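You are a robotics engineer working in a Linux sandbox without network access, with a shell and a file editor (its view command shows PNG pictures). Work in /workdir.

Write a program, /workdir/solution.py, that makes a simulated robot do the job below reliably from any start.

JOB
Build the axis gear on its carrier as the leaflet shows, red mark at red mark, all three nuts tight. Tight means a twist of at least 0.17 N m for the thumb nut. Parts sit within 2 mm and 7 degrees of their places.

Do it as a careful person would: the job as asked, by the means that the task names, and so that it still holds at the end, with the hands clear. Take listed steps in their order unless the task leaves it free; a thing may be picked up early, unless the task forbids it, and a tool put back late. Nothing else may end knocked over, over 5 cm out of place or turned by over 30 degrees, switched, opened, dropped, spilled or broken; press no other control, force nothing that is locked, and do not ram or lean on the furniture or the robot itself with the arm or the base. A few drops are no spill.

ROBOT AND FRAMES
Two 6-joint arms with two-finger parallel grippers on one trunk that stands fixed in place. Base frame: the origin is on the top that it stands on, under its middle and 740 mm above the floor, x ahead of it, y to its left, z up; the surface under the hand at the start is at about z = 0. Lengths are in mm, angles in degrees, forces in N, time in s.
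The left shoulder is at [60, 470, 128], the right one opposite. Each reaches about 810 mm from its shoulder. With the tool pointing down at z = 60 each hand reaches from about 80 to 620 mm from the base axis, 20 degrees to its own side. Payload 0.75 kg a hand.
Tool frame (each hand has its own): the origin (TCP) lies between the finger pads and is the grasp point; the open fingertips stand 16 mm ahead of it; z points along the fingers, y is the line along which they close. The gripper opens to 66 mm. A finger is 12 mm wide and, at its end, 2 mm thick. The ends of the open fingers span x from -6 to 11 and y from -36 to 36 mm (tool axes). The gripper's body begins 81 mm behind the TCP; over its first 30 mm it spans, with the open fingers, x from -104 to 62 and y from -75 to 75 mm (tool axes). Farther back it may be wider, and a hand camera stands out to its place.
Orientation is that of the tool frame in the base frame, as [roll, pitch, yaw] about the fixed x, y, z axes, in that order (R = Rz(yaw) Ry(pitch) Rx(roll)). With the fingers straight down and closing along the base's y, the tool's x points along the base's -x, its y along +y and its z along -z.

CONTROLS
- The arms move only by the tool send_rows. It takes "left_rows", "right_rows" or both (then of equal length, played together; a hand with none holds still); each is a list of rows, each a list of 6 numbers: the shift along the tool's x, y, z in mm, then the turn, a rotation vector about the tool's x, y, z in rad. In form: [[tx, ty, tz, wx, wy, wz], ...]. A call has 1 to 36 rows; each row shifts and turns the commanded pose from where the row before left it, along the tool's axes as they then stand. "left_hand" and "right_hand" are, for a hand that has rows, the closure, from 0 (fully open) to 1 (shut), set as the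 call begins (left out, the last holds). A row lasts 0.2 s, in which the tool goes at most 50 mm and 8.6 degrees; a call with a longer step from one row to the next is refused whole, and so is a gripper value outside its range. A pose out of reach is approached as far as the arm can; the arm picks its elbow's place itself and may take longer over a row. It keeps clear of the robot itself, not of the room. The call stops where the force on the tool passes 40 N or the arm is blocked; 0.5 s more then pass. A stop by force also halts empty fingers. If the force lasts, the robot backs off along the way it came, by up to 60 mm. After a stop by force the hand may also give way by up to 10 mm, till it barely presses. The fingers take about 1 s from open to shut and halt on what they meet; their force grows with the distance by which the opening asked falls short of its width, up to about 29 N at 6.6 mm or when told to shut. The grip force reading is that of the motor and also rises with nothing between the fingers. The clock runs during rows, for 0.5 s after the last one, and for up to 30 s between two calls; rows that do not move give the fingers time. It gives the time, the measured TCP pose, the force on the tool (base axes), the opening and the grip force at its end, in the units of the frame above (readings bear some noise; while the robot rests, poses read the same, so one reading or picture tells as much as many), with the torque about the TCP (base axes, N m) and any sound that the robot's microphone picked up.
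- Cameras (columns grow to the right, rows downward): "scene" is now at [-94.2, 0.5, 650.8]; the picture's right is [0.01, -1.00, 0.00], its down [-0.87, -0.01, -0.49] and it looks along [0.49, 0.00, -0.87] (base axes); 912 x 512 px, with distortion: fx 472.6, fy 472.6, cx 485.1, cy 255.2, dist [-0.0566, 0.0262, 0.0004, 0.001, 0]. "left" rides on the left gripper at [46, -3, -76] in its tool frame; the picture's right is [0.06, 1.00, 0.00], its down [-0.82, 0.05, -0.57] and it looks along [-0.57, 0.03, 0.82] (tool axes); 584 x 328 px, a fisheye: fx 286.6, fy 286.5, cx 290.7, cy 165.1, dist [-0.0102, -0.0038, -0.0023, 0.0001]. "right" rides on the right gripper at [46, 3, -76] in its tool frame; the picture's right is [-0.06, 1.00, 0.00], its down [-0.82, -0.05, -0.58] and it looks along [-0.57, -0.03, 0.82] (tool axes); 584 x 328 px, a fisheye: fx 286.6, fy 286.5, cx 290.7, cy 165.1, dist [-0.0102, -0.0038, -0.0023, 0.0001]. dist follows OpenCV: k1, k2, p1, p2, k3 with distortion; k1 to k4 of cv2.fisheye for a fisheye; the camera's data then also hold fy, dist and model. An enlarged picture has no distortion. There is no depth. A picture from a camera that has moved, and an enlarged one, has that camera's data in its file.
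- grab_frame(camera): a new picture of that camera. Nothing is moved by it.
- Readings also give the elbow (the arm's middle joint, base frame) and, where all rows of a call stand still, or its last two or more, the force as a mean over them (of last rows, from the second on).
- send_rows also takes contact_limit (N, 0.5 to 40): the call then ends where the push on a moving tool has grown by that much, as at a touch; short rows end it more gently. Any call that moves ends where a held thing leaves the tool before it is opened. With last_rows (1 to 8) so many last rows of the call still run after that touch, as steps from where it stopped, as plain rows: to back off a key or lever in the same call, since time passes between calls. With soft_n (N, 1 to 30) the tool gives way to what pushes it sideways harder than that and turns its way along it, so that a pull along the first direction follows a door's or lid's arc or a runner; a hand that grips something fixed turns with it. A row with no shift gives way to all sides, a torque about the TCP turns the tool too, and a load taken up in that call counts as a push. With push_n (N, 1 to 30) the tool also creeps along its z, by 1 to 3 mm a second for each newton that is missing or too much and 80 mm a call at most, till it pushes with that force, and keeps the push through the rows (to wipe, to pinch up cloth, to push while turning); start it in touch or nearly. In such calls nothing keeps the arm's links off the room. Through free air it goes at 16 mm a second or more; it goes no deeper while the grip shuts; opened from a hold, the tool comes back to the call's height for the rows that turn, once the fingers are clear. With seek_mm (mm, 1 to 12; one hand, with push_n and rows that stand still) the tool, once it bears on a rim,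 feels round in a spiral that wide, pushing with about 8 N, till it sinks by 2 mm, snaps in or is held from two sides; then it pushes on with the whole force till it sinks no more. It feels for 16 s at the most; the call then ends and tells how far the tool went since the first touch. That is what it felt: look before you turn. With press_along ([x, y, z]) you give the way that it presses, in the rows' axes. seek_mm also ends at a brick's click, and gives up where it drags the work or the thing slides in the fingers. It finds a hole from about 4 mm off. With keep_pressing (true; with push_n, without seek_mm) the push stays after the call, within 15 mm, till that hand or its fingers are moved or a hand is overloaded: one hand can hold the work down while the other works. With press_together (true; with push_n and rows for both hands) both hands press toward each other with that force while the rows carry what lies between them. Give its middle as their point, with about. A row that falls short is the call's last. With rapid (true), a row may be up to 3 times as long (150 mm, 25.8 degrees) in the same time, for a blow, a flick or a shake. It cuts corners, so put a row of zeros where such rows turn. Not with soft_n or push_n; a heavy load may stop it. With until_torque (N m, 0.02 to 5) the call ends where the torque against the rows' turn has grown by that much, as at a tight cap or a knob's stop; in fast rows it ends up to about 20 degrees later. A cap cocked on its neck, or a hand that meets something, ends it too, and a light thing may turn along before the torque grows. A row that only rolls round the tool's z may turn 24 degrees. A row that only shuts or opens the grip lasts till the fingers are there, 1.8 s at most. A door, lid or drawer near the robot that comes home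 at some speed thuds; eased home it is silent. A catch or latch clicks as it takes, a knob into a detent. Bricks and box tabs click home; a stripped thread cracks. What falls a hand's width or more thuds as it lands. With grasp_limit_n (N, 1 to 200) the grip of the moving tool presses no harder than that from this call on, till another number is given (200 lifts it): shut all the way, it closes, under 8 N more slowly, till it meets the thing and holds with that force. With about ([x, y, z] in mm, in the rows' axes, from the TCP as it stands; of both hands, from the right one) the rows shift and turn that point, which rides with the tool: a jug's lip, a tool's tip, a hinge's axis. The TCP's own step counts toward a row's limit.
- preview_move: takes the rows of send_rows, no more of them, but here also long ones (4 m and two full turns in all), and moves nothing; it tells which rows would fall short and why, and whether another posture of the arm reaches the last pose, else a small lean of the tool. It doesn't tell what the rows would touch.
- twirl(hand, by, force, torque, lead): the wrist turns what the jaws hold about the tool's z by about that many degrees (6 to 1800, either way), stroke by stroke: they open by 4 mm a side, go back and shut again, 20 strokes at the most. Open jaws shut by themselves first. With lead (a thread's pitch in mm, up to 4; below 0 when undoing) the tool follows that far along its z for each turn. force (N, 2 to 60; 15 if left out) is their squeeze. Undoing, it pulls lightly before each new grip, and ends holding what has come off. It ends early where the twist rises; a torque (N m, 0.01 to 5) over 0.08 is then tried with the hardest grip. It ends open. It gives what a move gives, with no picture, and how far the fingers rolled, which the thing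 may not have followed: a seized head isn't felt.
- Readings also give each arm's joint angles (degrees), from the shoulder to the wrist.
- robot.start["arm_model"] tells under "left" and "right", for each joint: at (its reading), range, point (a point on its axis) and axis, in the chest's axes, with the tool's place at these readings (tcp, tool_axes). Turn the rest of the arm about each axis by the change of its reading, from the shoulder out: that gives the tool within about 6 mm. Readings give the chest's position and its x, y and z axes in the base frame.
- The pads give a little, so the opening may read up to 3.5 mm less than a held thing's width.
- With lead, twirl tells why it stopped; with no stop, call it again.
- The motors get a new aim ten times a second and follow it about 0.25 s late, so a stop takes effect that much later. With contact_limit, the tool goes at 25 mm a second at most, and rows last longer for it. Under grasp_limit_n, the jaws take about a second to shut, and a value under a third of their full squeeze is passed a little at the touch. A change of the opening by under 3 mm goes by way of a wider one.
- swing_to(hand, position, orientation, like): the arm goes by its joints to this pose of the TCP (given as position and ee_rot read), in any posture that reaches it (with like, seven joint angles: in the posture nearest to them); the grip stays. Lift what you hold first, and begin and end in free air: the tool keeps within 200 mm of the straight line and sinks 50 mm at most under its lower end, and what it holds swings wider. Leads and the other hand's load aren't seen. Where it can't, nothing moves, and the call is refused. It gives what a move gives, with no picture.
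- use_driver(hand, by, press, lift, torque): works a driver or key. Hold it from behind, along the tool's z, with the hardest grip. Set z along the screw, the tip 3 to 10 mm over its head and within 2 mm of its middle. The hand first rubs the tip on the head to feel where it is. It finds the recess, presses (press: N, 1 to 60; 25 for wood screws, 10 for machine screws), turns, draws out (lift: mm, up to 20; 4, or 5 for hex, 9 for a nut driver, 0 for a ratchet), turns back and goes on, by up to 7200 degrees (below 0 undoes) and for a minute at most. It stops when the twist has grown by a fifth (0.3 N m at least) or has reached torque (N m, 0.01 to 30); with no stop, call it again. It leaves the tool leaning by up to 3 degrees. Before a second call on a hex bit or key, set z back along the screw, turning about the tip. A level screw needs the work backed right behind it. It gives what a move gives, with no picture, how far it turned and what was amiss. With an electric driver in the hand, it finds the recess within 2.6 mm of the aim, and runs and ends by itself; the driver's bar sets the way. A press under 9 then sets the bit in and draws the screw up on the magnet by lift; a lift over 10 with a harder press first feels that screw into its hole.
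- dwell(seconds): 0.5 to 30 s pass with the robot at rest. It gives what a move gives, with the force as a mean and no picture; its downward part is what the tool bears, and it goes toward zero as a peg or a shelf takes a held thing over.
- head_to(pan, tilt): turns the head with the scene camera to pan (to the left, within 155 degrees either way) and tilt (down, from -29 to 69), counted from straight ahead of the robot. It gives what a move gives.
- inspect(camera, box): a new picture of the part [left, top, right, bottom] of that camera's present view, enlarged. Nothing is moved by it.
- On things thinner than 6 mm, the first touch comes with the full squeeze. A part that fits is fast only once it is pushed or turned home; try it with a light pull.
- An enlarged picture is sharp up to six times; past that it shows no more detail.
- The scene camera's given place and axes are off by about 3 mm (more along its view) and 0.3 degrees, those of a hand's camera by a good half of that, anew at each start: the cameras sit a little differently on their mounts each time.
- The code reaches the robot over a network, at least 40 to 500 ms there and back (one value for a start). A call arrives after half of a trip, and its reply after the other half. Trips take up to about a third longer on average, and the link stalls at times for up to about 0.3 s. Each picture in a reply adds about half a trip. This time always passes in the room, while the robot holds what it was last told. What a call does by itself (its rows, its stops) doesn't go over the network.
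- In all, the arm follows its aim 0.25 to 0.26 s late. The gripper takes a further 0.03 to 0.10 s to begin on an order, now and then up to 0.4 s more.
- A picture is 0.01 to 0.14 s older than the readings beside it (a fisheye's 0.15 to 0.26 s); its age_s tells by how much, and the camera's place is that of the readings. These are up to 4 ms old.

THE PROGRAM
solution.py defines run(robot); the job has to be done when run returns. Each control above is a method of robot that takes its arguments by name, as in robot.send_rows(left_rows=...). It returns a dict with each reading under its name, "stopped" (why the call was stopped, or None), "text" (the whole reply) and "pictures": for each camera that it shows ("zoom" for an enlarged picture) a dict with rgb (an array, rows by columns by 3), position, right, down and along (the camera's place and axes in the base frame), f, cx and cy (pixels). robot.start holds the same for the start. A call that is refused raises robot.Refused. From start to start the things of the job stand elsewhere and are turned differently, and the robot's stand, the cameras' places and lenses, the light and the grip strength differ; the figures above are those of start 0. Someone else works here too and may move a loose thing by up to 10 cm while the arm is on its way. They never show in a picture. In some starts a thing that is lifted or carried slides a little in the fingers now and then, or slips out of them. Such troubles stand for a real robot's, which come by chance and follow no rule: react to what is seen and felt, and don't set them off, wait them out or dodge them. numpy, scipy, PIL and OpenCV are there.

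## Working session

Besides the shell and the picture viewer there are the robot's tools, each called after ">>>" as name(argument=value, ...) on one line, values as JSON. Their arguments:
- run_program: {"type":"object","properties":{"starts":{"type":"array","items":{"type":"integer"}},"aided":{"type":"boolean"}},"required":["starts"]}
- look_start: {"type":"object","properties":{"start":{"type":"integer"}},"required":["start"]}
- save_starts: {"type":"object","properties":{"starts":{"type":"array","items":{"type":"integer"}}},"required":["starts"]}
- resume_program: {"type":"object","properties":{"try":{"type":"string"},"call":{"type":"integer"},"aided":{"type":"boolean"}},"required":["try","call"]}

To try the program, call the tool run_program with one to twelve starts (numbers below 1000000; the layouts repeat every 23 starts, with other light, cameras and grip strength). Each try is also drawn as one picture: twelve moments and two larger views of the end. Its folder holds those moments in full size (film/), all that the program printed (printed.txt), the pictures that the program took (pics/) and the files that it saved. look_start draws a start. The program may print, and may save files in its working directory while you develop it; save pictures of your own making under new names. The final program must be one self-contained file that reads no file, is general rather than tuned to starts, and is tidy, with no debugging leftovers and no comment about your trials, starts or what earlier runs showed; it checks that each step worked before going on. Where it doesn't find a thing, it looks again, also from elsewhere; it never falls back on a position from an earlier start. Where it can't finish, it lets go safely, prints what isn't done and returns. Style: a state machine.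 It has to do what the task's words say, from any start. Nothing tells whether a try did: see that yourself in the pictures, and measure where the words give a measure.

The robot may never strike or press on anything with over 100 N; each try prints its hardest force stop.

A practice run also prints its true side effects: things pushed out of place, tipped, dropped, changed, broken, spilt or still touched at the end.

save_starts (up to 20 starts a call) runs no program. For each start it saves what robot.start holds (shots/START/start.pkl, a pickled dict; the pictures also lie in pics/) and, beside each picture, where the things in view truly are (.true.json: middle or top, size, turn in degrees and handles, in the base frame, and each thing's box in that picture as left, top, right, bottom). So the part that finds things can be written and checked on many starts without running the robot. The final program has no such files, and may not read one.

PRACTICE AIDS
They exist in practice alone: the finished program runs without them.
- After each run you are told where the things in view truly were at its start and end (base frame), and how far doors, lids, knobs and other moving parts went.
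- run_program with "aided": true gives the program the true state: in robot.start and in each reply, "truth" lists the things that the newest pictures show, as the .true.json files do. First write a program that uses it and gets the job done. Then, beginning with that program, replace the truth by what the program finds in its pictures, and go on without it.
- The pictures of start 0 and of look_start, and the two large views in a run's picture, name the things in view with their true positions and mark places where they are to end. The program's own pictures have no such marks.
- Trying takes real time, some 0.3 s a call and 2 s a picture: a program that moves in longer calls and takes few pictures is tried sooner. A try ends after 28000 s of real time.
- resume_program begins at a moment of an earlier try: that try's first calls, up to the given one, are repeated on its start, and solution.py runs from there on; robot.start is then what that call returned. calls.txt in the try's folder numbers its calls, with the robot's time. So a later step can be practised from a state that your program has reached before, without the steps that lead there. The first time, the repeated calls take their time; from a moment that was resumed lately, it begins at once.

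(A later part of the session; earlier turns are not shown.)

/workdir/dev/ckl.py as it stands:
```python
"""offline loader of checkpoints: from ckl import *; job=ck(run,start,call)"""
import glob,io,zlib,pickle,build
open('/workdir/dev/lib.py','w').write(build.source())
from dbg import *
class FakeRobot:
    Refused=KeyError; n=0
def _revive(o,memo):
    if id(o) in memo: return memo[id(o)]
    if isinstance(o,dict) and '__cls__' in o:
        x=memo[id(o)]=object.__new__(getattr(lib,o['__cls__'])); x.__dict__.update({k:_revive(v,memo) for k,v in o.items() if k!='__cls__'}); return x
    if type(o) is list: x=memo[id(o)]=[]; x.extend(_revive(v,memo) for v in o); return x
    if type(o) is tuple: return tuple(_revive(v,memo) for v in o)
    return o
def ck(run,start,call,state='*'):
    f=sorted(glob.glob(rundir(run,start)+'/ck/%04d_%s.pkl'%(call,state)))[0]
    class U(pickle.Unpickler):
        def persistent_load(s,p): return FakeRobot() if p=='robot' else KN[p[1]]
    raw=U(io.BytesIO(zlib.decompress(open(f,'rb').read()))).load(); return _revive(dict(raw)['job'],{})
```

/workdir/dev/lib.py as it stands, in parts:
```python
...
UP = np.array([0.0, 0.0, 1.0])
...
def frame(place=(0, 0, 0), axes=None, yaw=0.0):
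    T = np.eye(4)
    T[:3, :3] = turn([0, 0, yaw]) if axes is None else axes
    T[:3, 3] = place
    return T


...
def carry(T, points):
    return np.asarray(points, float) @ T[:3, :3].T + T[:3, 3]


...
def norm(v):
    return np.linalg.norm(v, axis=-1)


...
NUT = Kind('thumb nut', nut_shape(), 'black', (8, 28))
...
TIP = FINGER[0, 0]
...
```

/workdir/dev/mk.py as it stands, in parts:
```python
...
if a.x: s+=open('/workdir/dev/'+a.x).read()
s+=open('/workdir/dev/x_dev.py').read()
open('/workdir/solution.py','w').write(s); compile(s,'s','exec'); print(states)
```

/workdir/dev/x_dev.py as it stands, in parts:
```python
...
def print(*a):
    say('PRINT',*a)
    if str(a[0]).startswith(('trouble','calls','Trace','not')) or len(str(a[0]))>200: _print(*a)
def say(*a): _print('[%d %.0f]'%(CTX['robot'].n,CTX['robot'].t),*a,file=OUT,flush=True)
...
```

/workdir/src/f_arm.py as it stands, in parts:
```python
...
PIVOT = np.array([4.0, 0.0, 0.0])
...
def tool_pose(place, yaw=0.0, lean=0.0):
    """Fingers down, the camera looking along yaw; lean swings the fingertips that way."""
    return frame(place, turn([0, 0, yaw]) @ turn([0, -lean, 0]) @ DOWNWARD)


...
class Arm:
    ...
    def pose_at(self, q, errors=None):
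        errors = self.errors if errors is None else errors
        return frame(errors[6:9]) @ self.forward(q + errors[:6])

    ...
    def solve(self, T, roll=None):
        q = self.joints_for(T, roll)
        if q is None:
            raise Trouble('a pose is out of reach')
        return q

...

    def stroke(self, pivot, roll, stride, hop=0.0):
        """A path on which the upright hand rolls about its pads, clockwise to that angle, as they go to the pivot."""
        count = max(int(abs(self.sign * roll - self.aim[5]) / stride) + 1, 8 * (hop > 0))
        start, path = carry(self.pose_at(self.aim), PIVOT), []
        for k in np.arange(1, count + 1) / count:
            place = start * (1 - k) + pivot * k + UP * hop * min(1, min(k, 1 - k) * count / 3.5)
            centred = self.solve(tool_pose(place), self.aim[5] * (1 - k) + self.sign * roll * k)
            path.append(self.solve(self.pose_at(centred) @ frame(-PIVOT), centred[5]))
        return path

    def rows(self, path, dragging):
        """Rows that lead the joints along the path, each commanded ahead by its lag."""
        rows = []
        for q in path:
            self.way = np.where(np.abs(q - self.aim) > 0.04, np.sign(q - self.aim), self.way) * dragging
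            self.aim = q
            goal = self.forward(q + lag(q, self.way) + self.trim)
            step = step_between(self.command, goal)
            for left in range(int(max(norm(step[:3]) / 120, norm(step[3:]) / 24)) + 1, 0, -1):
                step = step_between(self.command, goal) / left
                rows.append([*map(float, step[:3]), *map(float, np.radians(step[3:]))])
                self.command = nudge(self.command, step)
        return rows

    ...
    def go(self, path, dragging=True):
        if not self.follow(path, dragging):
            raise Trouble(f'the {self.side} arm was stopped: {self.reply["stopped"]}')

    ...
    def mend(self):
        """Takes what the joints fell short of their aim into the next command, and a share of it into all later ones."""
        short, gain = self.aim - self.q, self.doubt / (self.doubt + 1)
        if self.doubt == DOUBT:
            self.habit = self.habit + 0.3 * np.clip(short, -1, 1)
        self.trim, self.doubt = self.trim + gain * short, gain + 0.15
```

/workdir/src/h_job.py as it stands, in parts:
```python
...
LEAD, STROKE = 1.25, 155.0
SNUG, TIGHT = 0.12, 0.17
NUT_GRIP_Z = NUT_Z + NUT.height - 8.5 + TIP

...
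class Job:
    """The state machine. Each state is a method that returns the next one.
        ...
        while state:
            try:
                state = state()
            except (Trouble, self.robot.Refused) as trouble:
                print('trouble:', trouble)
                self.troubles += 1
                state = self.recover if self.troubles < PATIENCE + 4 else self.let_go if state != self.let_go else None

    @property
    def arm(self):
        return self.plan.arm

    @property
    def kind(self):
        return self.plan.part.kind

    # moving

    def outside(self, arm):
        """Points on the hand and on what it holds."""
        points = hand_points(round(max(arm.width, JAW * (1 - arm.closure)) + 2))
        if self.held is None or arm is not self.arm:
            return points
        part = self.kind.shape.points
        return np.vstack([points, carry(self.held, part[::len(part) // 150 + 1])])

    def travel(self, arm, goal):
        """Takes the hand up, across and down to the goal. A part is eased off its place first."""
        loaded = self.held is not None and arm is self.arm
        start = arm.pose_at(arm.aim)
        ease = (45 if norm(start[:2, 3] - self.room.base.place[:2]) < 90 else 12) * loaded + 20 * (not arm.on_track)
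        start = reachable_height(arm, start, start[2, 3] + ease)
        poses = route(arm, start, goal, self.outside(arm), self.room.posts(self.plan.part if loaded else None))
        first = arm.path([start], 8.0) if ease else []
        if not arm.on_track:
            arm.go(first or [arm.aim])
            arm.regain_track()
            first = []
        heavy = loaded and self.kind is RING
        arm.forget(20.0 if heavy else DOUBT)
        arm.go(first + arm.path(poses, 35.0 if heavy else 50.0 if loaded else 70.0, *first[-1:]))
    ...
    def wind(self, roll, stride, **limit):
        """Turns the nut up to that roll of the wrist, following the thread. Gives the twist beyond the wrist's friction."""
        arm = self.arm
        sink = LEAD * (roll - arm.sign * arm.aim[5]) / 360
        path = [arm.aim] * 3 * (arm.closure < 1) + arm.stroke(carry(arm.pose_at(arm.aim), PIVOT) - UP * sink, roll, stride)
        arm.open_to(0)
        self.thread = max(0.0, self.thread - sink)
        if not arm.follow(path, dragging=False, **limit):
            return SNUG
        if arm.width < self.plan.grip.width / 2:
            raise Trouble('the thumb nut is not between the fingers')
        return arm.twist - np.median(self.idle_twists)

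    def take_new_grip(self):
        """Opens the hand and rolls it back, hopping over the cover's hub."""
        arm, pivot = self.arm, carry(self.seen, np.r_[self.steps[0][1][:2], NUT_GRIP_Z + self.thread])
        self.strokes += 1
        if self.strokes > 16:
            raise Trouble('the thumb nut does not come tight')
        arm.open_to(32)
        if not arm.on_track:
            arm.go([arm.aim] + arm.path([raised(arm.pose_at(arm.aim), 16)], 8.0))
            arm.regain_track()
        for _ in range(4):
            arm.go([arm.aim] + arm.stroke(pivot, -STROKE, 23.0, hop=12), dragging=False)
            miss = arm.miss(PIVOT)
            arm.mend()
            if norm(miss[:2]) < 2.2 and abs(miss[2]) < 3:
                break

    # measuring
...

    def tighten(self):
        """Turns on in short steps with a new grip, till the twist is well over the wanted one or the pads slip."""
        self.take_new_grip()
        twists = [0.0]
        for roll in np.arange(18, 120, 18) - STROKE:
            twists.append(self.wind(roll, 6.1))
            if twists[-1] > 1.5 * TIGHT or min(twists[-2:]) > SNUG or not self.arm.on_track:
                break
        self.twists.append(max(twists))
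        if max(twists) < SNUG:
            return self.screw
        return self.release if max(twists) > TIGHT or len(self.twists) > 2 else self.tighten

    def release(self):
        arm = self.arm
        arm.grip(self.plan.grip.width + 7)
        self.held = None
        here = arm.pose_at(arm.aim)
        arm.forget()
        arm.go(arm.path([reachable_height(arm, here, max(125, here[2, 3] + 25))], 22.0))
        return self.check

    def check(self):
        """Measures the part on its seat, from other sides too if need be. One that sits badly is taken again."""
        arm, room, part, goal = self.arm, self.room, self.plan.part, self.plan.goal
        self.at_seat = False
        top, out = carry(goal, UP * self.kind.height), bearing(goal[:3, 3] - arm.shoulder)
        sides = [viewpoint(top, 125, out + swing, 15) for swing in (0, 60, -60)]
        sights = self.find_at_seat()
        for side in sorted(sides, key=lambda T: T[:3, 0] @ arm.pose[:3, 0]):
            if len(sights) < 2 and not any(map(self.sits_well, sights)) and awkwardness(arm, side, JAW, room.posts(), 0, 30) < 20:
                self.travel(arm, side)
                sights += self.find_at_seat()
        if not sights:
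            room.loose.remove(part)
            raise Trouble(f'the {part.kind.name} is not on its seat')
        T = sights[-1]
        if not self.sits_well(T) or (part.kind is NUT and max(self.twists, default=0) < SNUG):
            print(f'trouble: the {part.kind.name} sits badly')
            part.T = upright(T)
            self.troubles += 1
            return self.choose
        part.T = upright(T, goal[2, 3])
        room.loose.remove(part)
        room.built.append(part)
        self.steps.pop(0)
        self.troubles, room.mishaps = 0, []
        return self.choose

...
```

```bash
cd /workdir
python - <<'E'
def sub(f,a,b,n=1):
    s=open(f).read(); assert s.count(a)==n,(f,a,s.count(a)); open(f,'w').write(s.replace(a,b))
A='src/f_arm.py'; J='src/h_job.py'
s=open(A).read(); a=s.index('    def stroke('); b=s.index('    def rows(')
s=s[:a]+'''    @property
    def roll(self):
        """The wrist's aim, counted clockwise from above."""
        return self.sign * self.aim[5]

    def orbit(self, places, rolls):
        """A path on which the upright hand has the middle of its pads at these places, with these rolls."""
        centred = [self.solve(tool_pose(place), self.sign * roll) for place, roll in zip(places, rolls)]
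        return [self.solve(self.pose_at(q) @ frame(-PIVOT), q[5]) for q in centred]

    def stroke(self, roll, sink, stride):
        """A path that rolls the hand about its pads up to that roll, sinking meanwhile."""
        shares = np.linspace(0, 1, int(abs(roll - self.roll) / stride) + 2)[1:]
        start = carry(self.pose_at(self.aim), PIVOT)
        return self.orbit(start - np.outer(shares, UP * sink), self.roll + shares * (roll - self.roll))

    def hop(self, place, roll):
        """A path that rolls the hand back through the air; its pads always come down on the place in the same way."""
        shares = np.linspace(0, 1, max(4, int(abs(roll + 92 - self.roll) / 23) + 1) + 1)[1:]
        start, back = carry(self.pose_at(self.aim), PIVOT), np.array([3, 2, 1, 0])
        rising = start + np.outer(np.minimum(1, shares * len(shares) / 3.5), place + UP * 12 - start)
        return self.orbit([*rising, *(place + np.outer(back, UP * 3.3))],
                          [*(self.roll + shares * (roll + 92 - self.roll)), *(roll + 23 * back)])

'''+s[b:]
open(A,'w').write(s)
sub(J,"""        sink = LEAD * (roll - arm.sign * arm.aim[5]) / 360
        path = [arm.aim] * 3 * (arm.closure < 1) + arm.stroke(carry(arm.pose_at(arm.aim), PIVOT) - UP * sink, roll, stride)
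""","""        sink = LEAD * (roll - arm.roll) / 360
        path = [arm.aim] * 3 * (arm.closure < 1) + arm.stroke(roll, sink, stride)
""")
sub(J,"""            arm.go([arm.aim] + arm.stroke(pivot, -STROKE, 23.0, hop=12), dragging=False)
            miss = arm.miss(PIVOT)
            arm.mend()
            if norm(miss[:2]) < 2.2 and abs(miss[2]) < 3:
                break
""","""            arm.go([arm.aim] + arm.hop(pivot, -STROKE), dragging=False)
            miss = arm.miss(PIVOT)
            if miss[2] < 6:
                arm.mend()
            if norm(miss[:2]) < 2.8 and -4 < miss[2] < 3:
                break
""")
sub(J,"NUT.height - 8.5 + TIP","NUT.height - 8 + TIP")
s=open(J).read(); a=s.index('    def tighten('); b=s.index('    def release(')
s=s[:a]+'''    def tighten(self):
        """With a new grip, turns on in short steps till the twist rises, and by two steps more, in which the pads slip."""
        self.take_new_grip()
        twists = []
        for roll in np.arange(18, 150, 18) - STROKE:
            twists.append(self.wind(roll, 6.1))
            if max(twists[:-2], default=0) > SNUG or not self.arm.on_track:
                break
        if max(twists) < SNUG:
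            return self.screw
        self.twists.append(max(twists))
        return self.release if max(twists) > TIGHT + 0.02 or len(self.twists) > 2 else self.tighten

'''+s[b:]
s=s.replace("max(self.twists, default=0) < SNUG","max(self.twists, default=0) < TIGHT")
open(J,'w').write(s)
open('dev/x_dev.py','a').write("""_rel=Job.release
def release(self):
    if self.kind is NUT: say('TWISTS',np.array(self.twists))
    return _rel(self)
Job.release=release
""")
E
cd dev; python - <<'E'
from ckl import *
job=ck(18,4,162,'tighten'); arm=job.arm
pivot=carry(job.seen, np.r_[job.steps[0][1][:2], NUT_GRIP_Z])
for q in arm.hop(pivot,-STROKE): print(q,carry(arm.pose_at(q),PIVOT))
arm.aim=q
for q in arm.hop(pivot,-STROKE): print(q,carry(arm.pose_at(q),PIVOT))
for q in arm.stroke(-137,0.06,6.1): print(q,carry(arm.pose_at(q),PIVOT))
E
cat > sm.py <<'E'
"""python sm.py RUN: one summary per start"""
import sys,glob,re
for d in sorted(glob.glob('/workdir/runs/%03d_start*'%int(sys.argv[1])),key=lambda d:int(d.split('start')[-1])):
    L=open(d+'/trace.txt').read().splitlines(); n=int(d.split('start')[-1]); print('--',n,'layout',n%23,L[-1][:90],'| twists',[l.split('TWISTS')[1].strip() for l in L if 'TWISTS' in l],'relays',sum('relay' in l for l in L))
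    st=''
    for l in L:
        if '] ==' in l: st=l.split('==')[1][:40]
        if 'PRINT trouble' in l or 'Traceback' in l or 'STUD False' in l or 'ound' in l and 'TEXT' in l: print('    ',l[:150],'<',st)
E
python mk.py
```

```text
[  62.02   22.1    82.4    -2.43   76.46 -133.2 ] [281.65  69.08 109.53]
[  62.11   22.17   81.53   -2.43   77.26 -111.4 ] [281.66  69.08 113.41]
[ 62.14  22.28  80.59  -2.43  78.09 -89.6 ] [281.67  69.09 117.29]
[ 62.1   22.49  79.88  -2.43  78.59 -67.8 ] [281.67  69.1  119.23]
[ 61.99  22.73  79.5   -2.43  78.73 -46.  ] [281.67  69.11 119.23]
[ 61.83  22.9   79.24  -2.43  78.82 -24.2 ] [281.66  69.12 119.23]
[61.65 22.96 79.15 -2.43 78.86 -2.4 ] [281.65  69.12 119.23]
[61.47 22.9  79.23 -2.43 78.82 19.4 ] [281.64  69.11 119.23]
[61.31 22.75 79.48 -2.43 78.73 41.2 ] [281.64  69.09 119.23]
[61.2  22.51 79.86 -2.43 78.59 63.  ] [281.65  69.09 119.23]
[61.15 22.29 80.61 -2.43 78.06 86.  ] [281.67  69.09 117.13]
[ 61.18  22.13  81.5   -2.43  77.32 109.  ] [281.67  69.1  113.83]
[ 61.28  22.03  82.32  -2.43  76.61 132.  ] [281.67  69.11 110.53]
[ 61.45  22.01  82.99  -2.43  75.95 155.  ] [281.66  69.12 107.23]
[ 61.31  21.98  82.37  -2.43  76.61 136.6 ] [281.68  69.11 110.66]
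[ 61.21  22.01  81.65  -2.43  77.3  118.2 ] [281.68  69.1  114.09]
[61.16 22.09 80.85 -2.43 78.02 99.8 ] [281.67  69.09 117.52]
[61.15 22.26 80.24 -2.43 78.46 81.4 ] [281.66  69.09 119.23]
[61.2  22.51 79.86 -2.43 78.59 63.  ] [281.65  69.09 119.23]
[61.15 22.29 80.61 -2.43 78.06 86.  ] [281.67  69.09 117.13]
[ 61.18  22.13  81.5   -2.43  77.32 109.  ] [281.67  69.1  113.83]
[ 61.28  22.03  82.32  -2.43  76.61 132.  ] [281.67  69.11 110.53]
[ 61.45  22.01  82.99  -2.43  75.95 155.  ] [281.66  69.12 107.23]
[ 61.4   22.05  82.94  -2.43  75.97 149.  ] [281.68  69.12 107.21]
[ 61.35  22.09  82.87  -2.43  75.99 143.  ] [281.68  69.12 107.19]
[ 61.31  22.14  82.8   -2.43  76.02 137.  ] [281.69  69.11 107.17]
['approach', 'begin', 'bring', 'calibrate', 'check', 'choose', 'finish', 'grasp', 'insert', 'let_go', 'recover', 'release', 'screw', 'set_down', 'survey', 'tighten']
```

>>> run_program(starts=[100,101,102,103,104,105,106,107,108,109,110,111])

```text
start 100: the program ran to its end; ended at 1076 s after 527 calls; force stops 0; side effects: none; picture: runs/019_start100/film.png
truly, at the start (base frame, mm): pin ring middle [204.0, 174.0, 13.0], turned 164.0 degrees; gold cam middle [399.0, -169.0, 5.0], turned 109.0 degrees; blue disc middle [227.0, 380.0, 5.0], turned 36.0 degrees; black cam middle [381.0, 244.0, 5.0], turned -156.0 degrees; red disc middle [506.0, 385.0, 5.0], turned 173.0 degrees; ring pin middle [340.0, 131.0, 24.0], turned 68.0 degrees; ring pin middle [179.0, 50.0, 24.0], turned 81.0 degrees; ring pin middle [302.0, -361.0, 24.0], turned 123.0 degrees; ring pin middle [144.0, -307.0, 24.0], turned 102.0 degrees; ring pin middle [446.0, 81.0, 24.0], turned -137.0 degrees; ring pin middle [423.0, -212.0, 24.0], turned -173.0 degrees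; ring pin middle [187.0, -308.0, 24.0], turned -142.0 degrees; roller sleeve middle [432.0, -106.0, 17.0], turned 17.0 degrees; roller sleeve middle [436.0, -44.0, 17.0], turned 72.0 degrees; roller sleeve middle [212.0, -390.0, 17.0], turned -171.0 degrees; carrier cover middle [134.0, -75.0, 11.0], turned -48.0 degrees
truly, at the end (base frame, mm): pin ring middle [305.0, 20.0, 31.0], turned -90.0 degrees; gold cam middle [305.0, 17.0, 37.0], turned -90.0 degrees; blue disc middle [305.0, 17.0, 37.0], turned -29.0 degrees; black cam middle [305.0, 23.0, 47.0], turned -91.0 degrees; red disc middle [306.0, 23.0, 47.0], turned 150.0 degrees; ring pin middle [356.0, 31.0, 42.0], turned 114.0 degrees; ring pin middle [305.0, -32.0, 42.0], turned 86.0 degrees; ring pin middle [265.0, -12.0, 42.0], turned 140.0 degrees; ring pin middle [255.0, 32.0, 42.0], turned 60.0 degrees; ring pin middle [346.0, -13.0, 42.0], turned -153.0 degrees; ring pin middle [328.0, 67.0, 42.0], turned -154.0 degrees; ring pin middle [282.0, 67.0, 42.0], turned -101.0 degrees; roller sleeve middle [291.0, 44.0, 49.0], turned 59.0 degrees; roller sleeve middle [333.0, 20.0, 49.0], turned 41.0 degrees; roller sleeve middle [291.0, -4.0, 49.0], turned -143.0 degrees; carrier cover middle [312.0, 20.0, 77.0], turned -90.0 degrees
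calls 527 real 2101 s left 0

start 101: the program did not end by itself; ended at 9 s after 19 calls; force stops 0; side effects: none; picture: runs/019_start101/film.png
truly, at the start (base frame, mm): pin ring middle [128.0, 159.0, 13.0], turned 93.0 degrees; gold cam middle [341.0, 150.0, 5.0], turned -77.0 degrees; blue disc middle [292.0, 310.0, 5.0], turned -110.0 degrees; black cam middle [441.0, 146.0, 5.0], turned -119.0 degrees; red disc middle [473.0, 387.0, 5.0], turned 35.0 degrees; ring pin middle [123.0, -26.0, 24.0], turned -156.0 degrees; ring pin middle [265.0, -363.0, 24.0], turned 5.0 degrees; ring pin middle [181.0, 10.0, 24.0], turned 106.0 degrees; ring pin middle [446.0, -270.0, 24.0], turned 169.0 degrees; ring pin middle [423.0, -202.0, 24.0], turned -164.0 degrees; ring pin middle [174.0, 48.0, 24.0], turned 176.0 degrees; ring pin middle [108.0, -72.0, 24.0], turned 175.0 degrees; roller sleeve middle [139.0, -83.0, 17.0], turned -11.0 degrees; roller sleeve middle [379.0, -225.0, 17.0], turned 178.0 degrees; roller sleeve middle [423.0, -36.0, 17.0], turned 59.0 degrees; carrier cover middle [450.0, -115.0, 11.0], turned -106.0 degrees
truly, at the end (base frame, mm): pin ring middle [128.0, 159.0, 13.0], turned 93.0 degrees; gold cam middle [341.0, 150.0, 5.0], turned -77.0 degrees; blue disc middle [292.0, 310.0, 5.0], turned -110.0 degrees; black cam middle [441.0, 146.0, 5.0], turned -119.0 degrees; red disc middle [473.0, 387.0, 5.0], turned 35.0 degrees; ring pin middle [123.0, -26.0, 24.0], turned -156.0 degrees; ring pin middle [265.0, -363.0, 24.0], turned 5.0 degrees; ring pin middle [181.0, 10.0, 24.0], turned 106.0 degrees; ring pin middle [446.0, -270.0, 24.0], turned 169.0 degrees; ring pin middle [423.0, -202.0, 24.0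], turned -164.0 degrees; ring pin middle [174.0, 48.0, 24.0], turned 176.0 degrees; ring pin middle [108.0, -72.0, 24.0], turned 175.0 degrees; roller sleeve middle [139.0, -83.0, 17.0], turned -11.0 degrees; roller sleeve middle [379.0, -225.0, 17.0], turned 178.0 degrees; roller sleeve middle [423.0, -36.0, 17.0], turned 59.0 degrees; carrier cover middle [450.0, -115.0, 11.0], turned -106.0 degrees

start 102: the simulator could not run this start; take another

start 103: the program did not end by itself; ended at 9 s after 19 calls; force stops 0; side effects: none; picture: runs/019_start103/film.png
truly, at the start (base frame, mm): pin ring middle [261.0, 172.0, 13.0], turned 171.0 degrees; gold cam middle [496.0, 97.0, 5.0], turned -76.0 degrees; blue disc middle [172.0, 331.0, 5.0], turned 68.0 degrees; black cam middle [412.0, 167.0, 5.0], turned 130.0 degrees; red disc middle [447.0, 345.0, 5.0], turned -102.0 degrees; ring pin middle [419.0, 80.0, 24.0], turned -16.0 degrees; ring pin middle [90.0, -21.0, 24.0], turned -114.0 degrees; ring pin middle [481.0, -99.0, 24.0], turned 61.0 degrees; ring pin middle [126.0, -261.0, 24.0], turned -156.0 degrees; ring pin middle [194.0, 40.0, 24.0], turned -140.0 degrees; ring pin middle [489.0, -363.0, 24.0], turned -167.0 degrees; ring pin middle [59.0, -298.0, 24.0], turned -4.0 degrees; roller sleeve middle [129.0, -131.0, 17.0], turned -147.0 degrees; roller sleeve middle [359.0, -191.0, 17.0], turned -126.0 degrees; roller sleeve middle [406.0, 26.0, 17.0], turned -94.0 degrees; carrier cover middle [420.0, -70.0, 11.0], turned 81.0 degrees
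truly, at the end (base frame, mm): pin ring middle [261.0, 172.0, 13.0], turned 171.0 degrees; gold cam middle [496.0, 97.0, 5.0], turned -76.0 degrees; blue disc middle [172.0, 331.0, 5.0], turned 68.0 degrees; black cam middle [412.0, 167.0, 5.0], turned 130.0 degrees; red disc middle [447.0, 345.0, 5.0], turned -102.0 degrees; ring pin middle [419.0, 80.0, 24.0], turned -16.0 degrees; ring pin middle [90.0, -21.0, 24.0], turned -114.0 degrees; ring pin middle [481.0, -99.0, 24.0], turned 61.0 degrees; ring pin middle [126.0, -261.0, 24.0], turned -156.0 degrees; ring pin middle [194.0, 40.0, 24.0], turned -140.0 degrees; ring pin middle [489.0, -363.0, 24.0], turned -167.0 degrees; ring pin middle [59.0, -298.0, 24.0], turned -4.0 degrees; roller sleeve middle [129.0, -131.0, 17.0], turned -147.0 degrees; roller sleeve middle [359.0, -191.0, 17.0], turned -126.0 degrees; roller sleeve middle [406.0, 26.0, 17.0], turned -94.0 degrees; carrier cover middle [420.0, -70.0, 11.0], turned 81.0 degrees

start 104: the simulator could not run this start; take another

start 105: the program did not end by itself; ended at 10 s after 19 calls; force stops 0; side effects: none; picture: runs/019_start105/film.png
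truly, at the start (base frame, mm): pin ring middle [185.0, 121.0, 13.0], turned 97.0 degrees; gold cam middle [333.0, -173.0, 5.0], turned -78.0 degrees; blue disc middle [152.0, 291.0, 5.0], turned -46.0 degrees; black cam middle [489.0, 27.0, 5.0], turned 110.0 degrees; red disc middle [402.0, 254.0, 5.0], turned 158.0 degrees; ring pin middle [183.0, -163.0, 24.0], turned 85.0 degrees; ring pin middle [192.0, 20.0, 24.0], turned 93.0 degrees; ring pin middle [459.0, -284.0, 24.0], turned 68.0 degrees; ring pin middle [428.0, -168.0, 24.0], turned -153.0 degrees; ring pin middle [462.0, -115.0, 24.0], turned 0.0 degrees; ring pin middle [471.0, -367.0, 24.0], turned -2.0 degrees; ring pin middle [472.0, -509.0, 24.0], turned 68.0 degrees; roller sleeve middle [356.0, 85.0, 17.0], turned -11.0 degrees; roller sleeve middle [517.0, -377.0, 17.0], turned -94.0 degrees; roller sleeve middle [424.0, -366.0, 17.0], turned 52.0 degrees; carrier cover middle [128.0, -94.0, 11.0], turned 67.0 degrees
truly, at the end (base frame, mm): pin ring middle [185.0, 121.0, 13.0], turned 97.0 degrees; gold cam middle [333.0, -173.0, 5.0], turned -78.0 degrees; blue disc middle [152.0, 291.0, 5.0], turned -46.0 degrees; black cam middle [489.0, 27.0, 5.0], turned 110.0 degrees; red disc middle [402.0, 254.0, 5.0], turned 158.0 degrees; ring pin middle [183.0, -163.0, 24.0], turned 85.0 degrees; ring pin middle [192.0, 20.0, 24.0], turned 93.0 degrees; ring pin middle [459.0, -284.0, 24.0], turned 68.0 degrees; ring pin middle [428.0, -168.0, 24.0], turned -153.0 degrees; ring pin middle [462.0, -115.0, 24.0], turned 0.0 degrees; ring pin middle [471.0, -367.0, 24.0], turned -2.0 degrees; ring pin middle [472.0, -509.0, 24.0], turned 68.0 degrees; roller sleeve middle [356.0, 85.0, 17.0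], turned -11.0 degrees; roller sleeve middle [517.0, -377.0, 17.0], turned -94.0 degrees; roller sleeve middle [424.0, -366.0, 17.0], turned 52.0 degrees; carrier cover middle [128.0, -94.0, 11.0], turned 67.0 degrees

start 106: the simulator could not run this start; take another

start 107: the program did not end by itself; ended at 14 s after 19 calls; force stops 0; side effects: none; picture: runs/019_start107/film.png
truly, at the start (base frame, mm): pin ring middle [123.0, 143.0, 13.0], turned 65.0 degrees; gold cam middle [363.0, 150.0, 5.0], turned 80.0 degrees; blue disc middle [243.0, 329.0, 5.0], turned 5.0 degrees; black cam middle [416.0, 399.0, 5.0], turned 159.0 degrees; red disc middle [388.0, 250.0, 5.0], turned -113.0 degrees; ring pin middle [72.0, -284.0, 24.0], turned -64.0 degrees; ring pin middle [322.0, -334.0, 24.0], turned -25.0 degrees; ring pin middle [429.0, 69.0, 24.0], turned -88.0 degrees; ring pin middle [184.0, -37.0, 24.0], turned -166.0 degrees; ring pin middle [175.0, 18.0, 24.0], turned -91.0 degrees; ring pin middle [473.0, -222.0, 24.0], turned 136.0 degrees; ring pin middle [377.0, -90.0, 24.0], turned -117.0 degrees; roller sleeve middle [116.0, -260.0, 17.0], turned -176.0 degrees; roller sleeve middle [100.0, -222.0, 17.0], turned 95.0 degrees; roller sleeve middle [167.0, -348.0, 17.0], turned 38.0 degrees; carrier cover middle [446.0, -131.0, 11.0], turned 167.0 degrees
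truly, at the end (base frame, mm): pin ring middle [123.0, 143.0, 13.0], turned 65.0 degrees; gold cam middle [363.0, 150.0, 5.0], turned 80.0 degrees; blue disc middle [243.0, 329.0, 5.0], turned 5.0 degrees; black cam middle [416.0, 399.0, 5.0], turned 159.0 degrees; red disc middle [388.0, 250.0, 5.0], turned -113.0 degrees; ring pin middle [72.0, -284.0, 24.0], turned -64.0 degrees; ring pin middle [322.0, -334.0, 24.0], turned -25.0 degrees; ring pin middle [429.0, 69.0, 24.0], turned -88.0 degrees; ring pin middle [184.0, -37.0, 24.0], turned -166.0 degrees; ring pin middle [175.0, 18.0, 24.0], turned -91.0 degrees; ring pin middle [473.0, -222.0, 24.0], turned 136.0 degrees; ring pin middle [377.0, -90.0, 24.0], turned -117.0 degrees; roller sleeve middle [116.0, -260.0, 17.0], turned -176.0 degrees; roller sleeve middle [100.0, -222.0, 17.0], turned 95.0 degrees; roller sleeve middle [167.0, -348.0, 17.0], turned 38.0 degrees; carrier cover middle [446.0, -131.0, 11.0], turned 167.0 degrees

start 108: the program ran to its end; ended at 1516 s after 629 calls; force stops 0; side effects: none; picture: runs/019_start108/film.png
truly, at the start (base frame, mm): pin ring middle [140.0, 253.0, 13.0], turned -168.0 degrees; gold cam middle [262.0, 238.0, 5.0], turned -97.0 degrees; blue disc middle [299.0, 420.0, 5.0], turned 97.0 degrees; black cam middle [161.0, 25.0, 5.0], turned 149.0 degrees; red disc middle [437.0, 366.0, 5.0], turned 145.0 degrees; ring pin middle [504.0, -26.0, 24.0], turned -140.0 degrees; ring pin middle [437.0, -68.0, 24.0], turned 92.0 degrees; ring pin middle [179.0, -97.0, 24.0], turned -15.0 degrees; ring pin middle [416.0, -226.0, 24.0], turned -88.0 degrees; ring pin middle [294.0, -307.0, 28.0], turned -124.0 degrees; ring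 pin middle [172.0, -58.0, 24.0], turned 169.0 degrees; ring pin middle [511.0, 78.0, 24.0], turned 99.0 degrees; roller sleeve middle [183.0, -213.0, 17.0], turned -71.0 degrees; roller sleeve middle [271.0, 155.0, 17.0], turned -112.0 degrees; roller sleeve middle [483.0, -220.0, 17.0], turned 47.0 degrees; carrier cover middle [334.0, 164.0, 11.0], turned 100.0 degrees
truly, at the end (base frame, mm): pin ring middle [305.0, 20.0, 31.0], turned -89.0 degrees; gold cam middle [305.0, 17.0, 37.0], turned -86.0 degrees; blue disc middle [306.0, 17.0, 37.0], turned -91.0 degrees; black cam middle [305.0, 23.0, 47.0], turned -92.0 degrees; red disc middle [305.0, 23.0, 47.0], turned 89.0 degrees; ring pin middle [346.0, -12.0, 42.0], turned -113.0 degrees; ring pin middle [306.0, -32.0, 42.0], turned 169.0 degrees; ring pin middle [282.0, 66.0, 42.0], turned 14.0 degrees; ring pin middle [254.0, 30.0, 42.0], turned -37.0 degrees; ring pin middle [265.0, -13.0, 42.0], turned -101.0 degrees; ring pin middle [327.0, 67.0, 42.0], turned 179.0 degrees; ring pin middle [356.0, 32.0, 42.0], turned 162.0 degrees; roller sleeve middle [291.0, 44.0, 49.0], turned -57.0 degrees; roller sleeve middle [333.0, 20.0, 49.0], turned -99.0 degrees; roller sleeve middle [291.0, -4.0, 49.0], turned 77.0 degrees; carrier cover middle [301.0, 26.0, 77.0], turned 29.0 degrees
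trouble: the ring sits badly
trouble: the left arm was stopped: stopped in row 9 (left hand): the held thing left the tool; the commanded pose is now the measured one
trouble: the gold cam is not where it was
trouble: the left arm was stopped: stopped in row 11 (left hand): the held thing left the tool; the commanded pose is now the measured one
trouble: the thumb nut is not between the fingers
trouble: the thumb nut sits badly
calls 629 real 2536 s left 0

start 109: the program ran to its end; ended at 1240 s after 547 calls; force stops 1, the hardest at 40 N; side effects: none; picture: runs/019_start109/film.png
truly, at the start (base frame, mm): pin ring middle [246.0, 260.0, 13.0], turned 3.0 degrees; gold cam middle [409.0, 289.0, 5.0], turned -77.0 degrees; blue disc middle [202.0, 427.0, 5.0], turned -32.0 degrees; black cam middle [363.0, 237.0, 5.0], turned -20.0 degrees; red disc middle [548.0, 337.0, 5.0], turned 72.0 degrees; ring pin middle [439.0, -59.0, 24.0], turned 79.0 degrees; ring pin middle [368.0, 137.0, 24.0], turned -61.0 degrees; ring pin middle [235.0, -363.0, 24.0], turned -166.0 degrees; ring pin middle [150.0, -162.0, 24.0], turned -29.0 degrees; ring pin middle [259.0, -432.0, 24.0], turned 65.0 degrees; ring pin middle [460.0, -231.0, 24.0], turned 122.0 degrees; ring pin middle [185.0, -94.0, 24.0], turned -31.0 degrees; roller sleeve middle [392.0, -393.0, 17.0], turned -140.0 degrees; roller sleeve middle [104.0, -72.0, 17.0], turned -107.0 degrees; roller sleeve middle [79.0, -34.0, 17.0], turned -69.0 degrees; carrier cover middle [468.0, -166.0, 11.0], turned 89.0 degrees
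truly, at the end (base frame, mm): pin ring middle [305.0, 20.0, 31.0], turned -90.0 degrees; gold cam middle [305.0, 17.0, 37.0], turned -88.0 degrees; blue disc middle [305.0, 17.0, 37.0], turned 30.0 degrees; black cam middle [305.0, 23.0, 47.0], turned -91.0 degrees; red disc middle [305.0, 22.0, 47.0], turned 32.0 degrees; ring pin middle [346.0, -13.0, 42.0], turned 93.0 degrees; ring pin middle [355.0, 31.0, 42.0], turned -11.0 degrees; ring pin middle [254.0, 31.0, 42.0], turned 170.0 degrees; ring pin middle [327.0, 67.0, 42.0], turned -42.0 degrees; ring pin middle [264.0, -13.0, 42.0], turned 102.0 degrees; ring pin middle [282.0, 66.0, 42.0], turned -174.0 degrees; ring pin middle [306.0, -32.0, 42.0], turned -28.0 degrees; roller sleeve middle [291.0, -4.0, 49.0], turned -94.0 degrees; carrier cover middle [301.0, 15.0, 77.0], turned 150.0 degrees; thumb nut middle [291.0, 44.0, 86.0], turned -107.0 degrees; thumb nut middle [291.0, -4.0, 86.0], turned -55.0 degrees
trouble: the left arm was stopped: stopped in row 9 (left hand): the held thing left the tool; the commanded pose is now the measured one
trouble: the thumb nut is not where it was
calls 547 real 2263 s left 0

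start 110: the simulator could not run this start; take another

start 111: the program ran to its end; ended at 1172 s after 493 calls; force stops 0; side effects: none; picture: runs/019_start111/film.png
truly, at the start (base frame, mm): pin ring middle [303.0, 410.0, 13.0], turned 111.0 degrees; gold cam middle [316.0, 214.0, 5.0], turned 94.0 degrees; blue disc middle [152.0, 105.0, 5.0], turned 42.0 degrees; black cam middle [251.0, 278.0, 5.0], turned 156.0 degrees; red disc middle [439.0, 246.0, 5.0], turned -81.0 degrees; ring pin middle [352.0, -387.0, 24.0], turned -128.0 degrees; ring pin middle [501.0, -186.0, 24.0], turned -126.0 degrees; ring pin middle [393.0, 48.0, 24.0], turned -139.0 degrees; ring pin middle [178.0, -236.0, 24.0], turned -65.0 degrees; ring pin middle [415.0, 85.0, 24.0], turned 178.0 degrees; ring pin middle [146.0, 13.0, 24.0], turned -114.0 degrees; ring pin middle [163.0, -40.0, 24.0], turned -171.0 degrees; roller sleeve middle [418.0, 154.0, 17.0], turned 38.0 degrees; roller sleeve middle [462.0, 131.0, 17.0], turned -108.0 degrees; roller sleeve middle [85.0, -11.0, 17.0], turned 176.0 degrees; carrier cover middle [429.0, -66.0, 11.0], turned 70.0 degrees
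truly, at the end (base frame, mm): pin ring middle [305.0, 70.0, 31.0], turned -90.0 degrees; gold cam middle [305.0, 67.0, 37.0], turned -90.0 degrees; blue disc middle [305.0, 67.0, 37.0], turned 91.0 degrees; black cam middle [305.0, 73.0, 47.0], turned -93.0 degrees; red disc middle [306.0, 73.0, 47.0], turned -90.0 degrees; ring pin middle [264.0, 38.0, 42.0], turned -85.0 degrees; ring pin middle [254.0, 81.0, 42.0], turned -78.0 degrees; ring pin middle [305.0, 18.0, 42.0], turned -172.0 degrees; ring pin middle [282.0, 116.0, 42.0], turned 160.0 degrees; ring pin middle [346.0, 38.0, 42.0], turned 179.0 degrees; ring pin middle [328.0, 117.0, 42.0], turned -145.0 degrees; roller sleeve middle [333.0, 70.0, 49.0], turned 37.0 degrees; roller sleeve middle [291.0, 94.0, 49.0], turned -153.0 degrees; roller sleeve middle [291.0, 46.0, 49.0], turned 131.0 degrees; carrier cover middle [302.0, 64.0, 77.0], turned 150.0 degrees; thumb nut middle [291.0, 94.0, 86.0], turned -154.0 degrees
calls 493 real 2136 s left 0
```

```bash
cd /workdir/runs; ls -d 019*; for s in 101 103 105 107; do echo "--- $s"; ls 019_start$s; tail -5 019_start$s/printed.txt; tail -4 019_start$s/trace.txt | cut -c1-160; tail -2 019_start$s/calls.txt | cut -c1-200; done; free -m; nproc; df -h /workdir /tmp; dmesg 2>/dev/null | tail -5; cat /sys/fs/cgroup/memory.max /sys/fs/cgroup/memory.peak /sys/fs/cgroup/memory.events 2>/dev/null
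```

```text
019_start100
019_start101
019_start102
019_start103
019_start104
019_start105
019_start106
019_start107
019_start108
019_start109
019_start110
019_start111
--- 101
calls.txt
ck
film
film.png
log.pkl
pics
printed.txt
solution.py
trace.txt
v
[19 7]     fit lying pin share 0.17 n 468 [ 0.34  0.29 -0.   -0.    0.   -0.34]
[19 7]     fit lying pin share 0.32 n 488 [-0.24  0.97 -0.   -0.   -0.    1.93]
[19 7]     fit lying pin share 0.42 n 924 [ 1.68  0.2   0.03  0.    0.   -1.21]
[19 7]     fit lying pin share 0.26 n 520 [ 0.22  0.24  0.   -0.    0.    1.11]
18 8.3 s inspect
19 8.5 s inspect
--- 103
calls.txt
ck
film
film.png
log.pkl
pics
printed.txt
solution.py
trace.txt
v
[19 7]     fit pin share 0.34 n 801 [-0.38 -0.26 -0.01 -0.    0.    0.  ]
[19 7]     fit pin share 0.35 n 219 [-0.06  0.31 -0.    0.   -0.    0.  ]
[19 7]     fit pin share 0.79 n 440 [ 0.15  0.03  0.01  0.01  0.01 -0.  ]
[19 7]     fit pin share 0.79 n 438 [-0.36  0.24  0.    0.01  0.01 -0.  ]
18 8.8 s inspect
19 9.0 s inspect
--- 105
calls.txt
ck
film
film.png
log.pkl
pics
printed.txt
solution.py
trace.txt
v
[19 7]     fit gold cam share 0.78 n 251 [ 0.48 -0.26  0.01 -0.01 -0.01  8.18]
[19 7]     fit gold cam share 0.23 n 684 [-0.16 -0.07 -0.    0.   -0.   -1.93]
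[19 7]     fit blue disc share 0.87 n 962 [ 0.28 -0.48 -0.28 -0.02  0.07 -1.96]
[19 7]     fit black cam share 0.22 n 386 [-0.64  0.75 -0.   -0.    0.    2.69]
18 9.2 s inspect
19 9.4 s inspect
--- 107
calls.txt
ck
film
film.png
log.pkl
pics
printed.txt
solution.py
trace.txt
v
[19 8]     fit pin share 0.78 n 777 [0.31 0.33 0.01 0.01 0.02 0.  ]
[19 8]     fit pin share 0.25 n 219 [-0.21  0.07 -0.    0.    0.    0.  ]
[19 8]     fit pin share 0.81 n 438 [0.26 0.05 0.   0.01 0.01 0.  ]
[19 8]     fit pin share 0.77 n 876 [0.17 0.38 0.   0.01 0.01 0.  ]
18 13.3 s inspect
19 13.7 s inspect
               total        used        free      shared  buff/cache   available
Mem:            3984         325        3707          13         151        3659
Swap:              0           0           0
2
Filesystem      Size  Used Avail Use% Mounted on
/dev/vda        252G  3.4G   78G   5% /
/dev/vda        252G  3.4G   78G   5% /
```

```bash
cd /workdir/dev; sed -i "s|L=open(d+'/trace.txt').read().splitlines();|L=(open(d+'/trace.txt').read().splitlines() if __import__('os').path.exists(d+'/trace.txt') else ['none']) or ['none'];|" sm.py; python sm.py 19
```

```text
-- 100 layout 8 [527 1076] PRINT calls 527 real 2101 s left 0 | twists ['[0.27]', '[0.28]', '[0.35]'] relays 2
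-- 101 layout 9 [19 7]     fit lying pin share 0.26 n 520 [ 0.22  0.24  0.   -0.    0.    1.11] | twists [] relays 0
-- 102 layout 10 [19 7]     fit blue disc share 0.90 n 470 [ 0.72  0.09 -0.05 -0.    0.01 -1.11] | twists [] relays 0
-- 103 layout 11 [19 7]     fit pin share 0.79 n 438 [-0.36  0.24  0.    0.01  0.01 -0.  ] | twists [] relays 0
-- 104 layout 12 [19 8]     fit blue disc share 0.86 n 1383 [-0.24  0.32 -0.36 -0.03  0.11  1.54] | twists [] relays 0
-- 105 layout 13 [19 7]     fit black cam share 0.22 n 386 [-0.64  0.75 -0.   -0.    0.    2.69] | twists [] relays 0
-- 106 layout 14 [19 7]     fit ring share 0.80 n 1687 [ 0.   -0.01 -0.05 -0.01  0.03  0.8 ] | twists [] relays 0
-- 107 layout 15 [19 8]     fit pin share 0.77 n 876 [0.17 0.38 0.   0.01 0.01 0.  ] | twists [] relays 0
-- 108 layout 16 [629 1516] PRINT calls 629 real 2536 s left 0 | twists ['[0.26]', '[0.23]', '[]', '[0.17 0.19 0.21]'] relays 2
     [72 136] PRINT trouble: the ring sits badly <  check ring
     [97 196] PRINT trouble: the left arm was stopped: stopped in row 9 (left hand): the held thing left the tool; the commanded pose is now the measured o <  bring gold cam
     [118 247] PRINT trouble: the gold cam is not where it was <  approach gold cam left lean -10 cost 2.
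     [158 341] PRINT trouble: the left arm was stopped: stopped in row 11 (left hand): the held thing left the tool; the commanded pose is now the measured <  bring blue disc
     [598 1452] PRINT trouble: the thumb nut is not between the fingers <  tighten thumb nut
     [602 1457] PRINT trouble: the thumb nut sits badly <  check thumb nut
-- 109 layout 17 [547 1239] PRINT calls 547 real 2263 s left 0 | twists ['[0.32]', '[0.29]', '[0.23]'] relays 2
     [92 168] PRINT trouble: the left arm was stopped: stopped in row 9 (left hand): the held thing left the tool; the commanded pose is now the measured o <  bring blue disc
     [383 784] PRINT trouble: the thumb nut is not where it was <  approach thumb nut left lean 0 cost 2.0
-- 110 layout 18 [19 8]     fit ring share 0.21 n 1803 [-0.58 -0.44 -0.08 -0.01 -0.   -1.39] | twists [] relays 0
-- 111 layout 19 [493 1172] PRINT calls 493 real 2136 s left 0 | twists ['[0.23]', '[0.27]', '[0.25]'] relays 3
```

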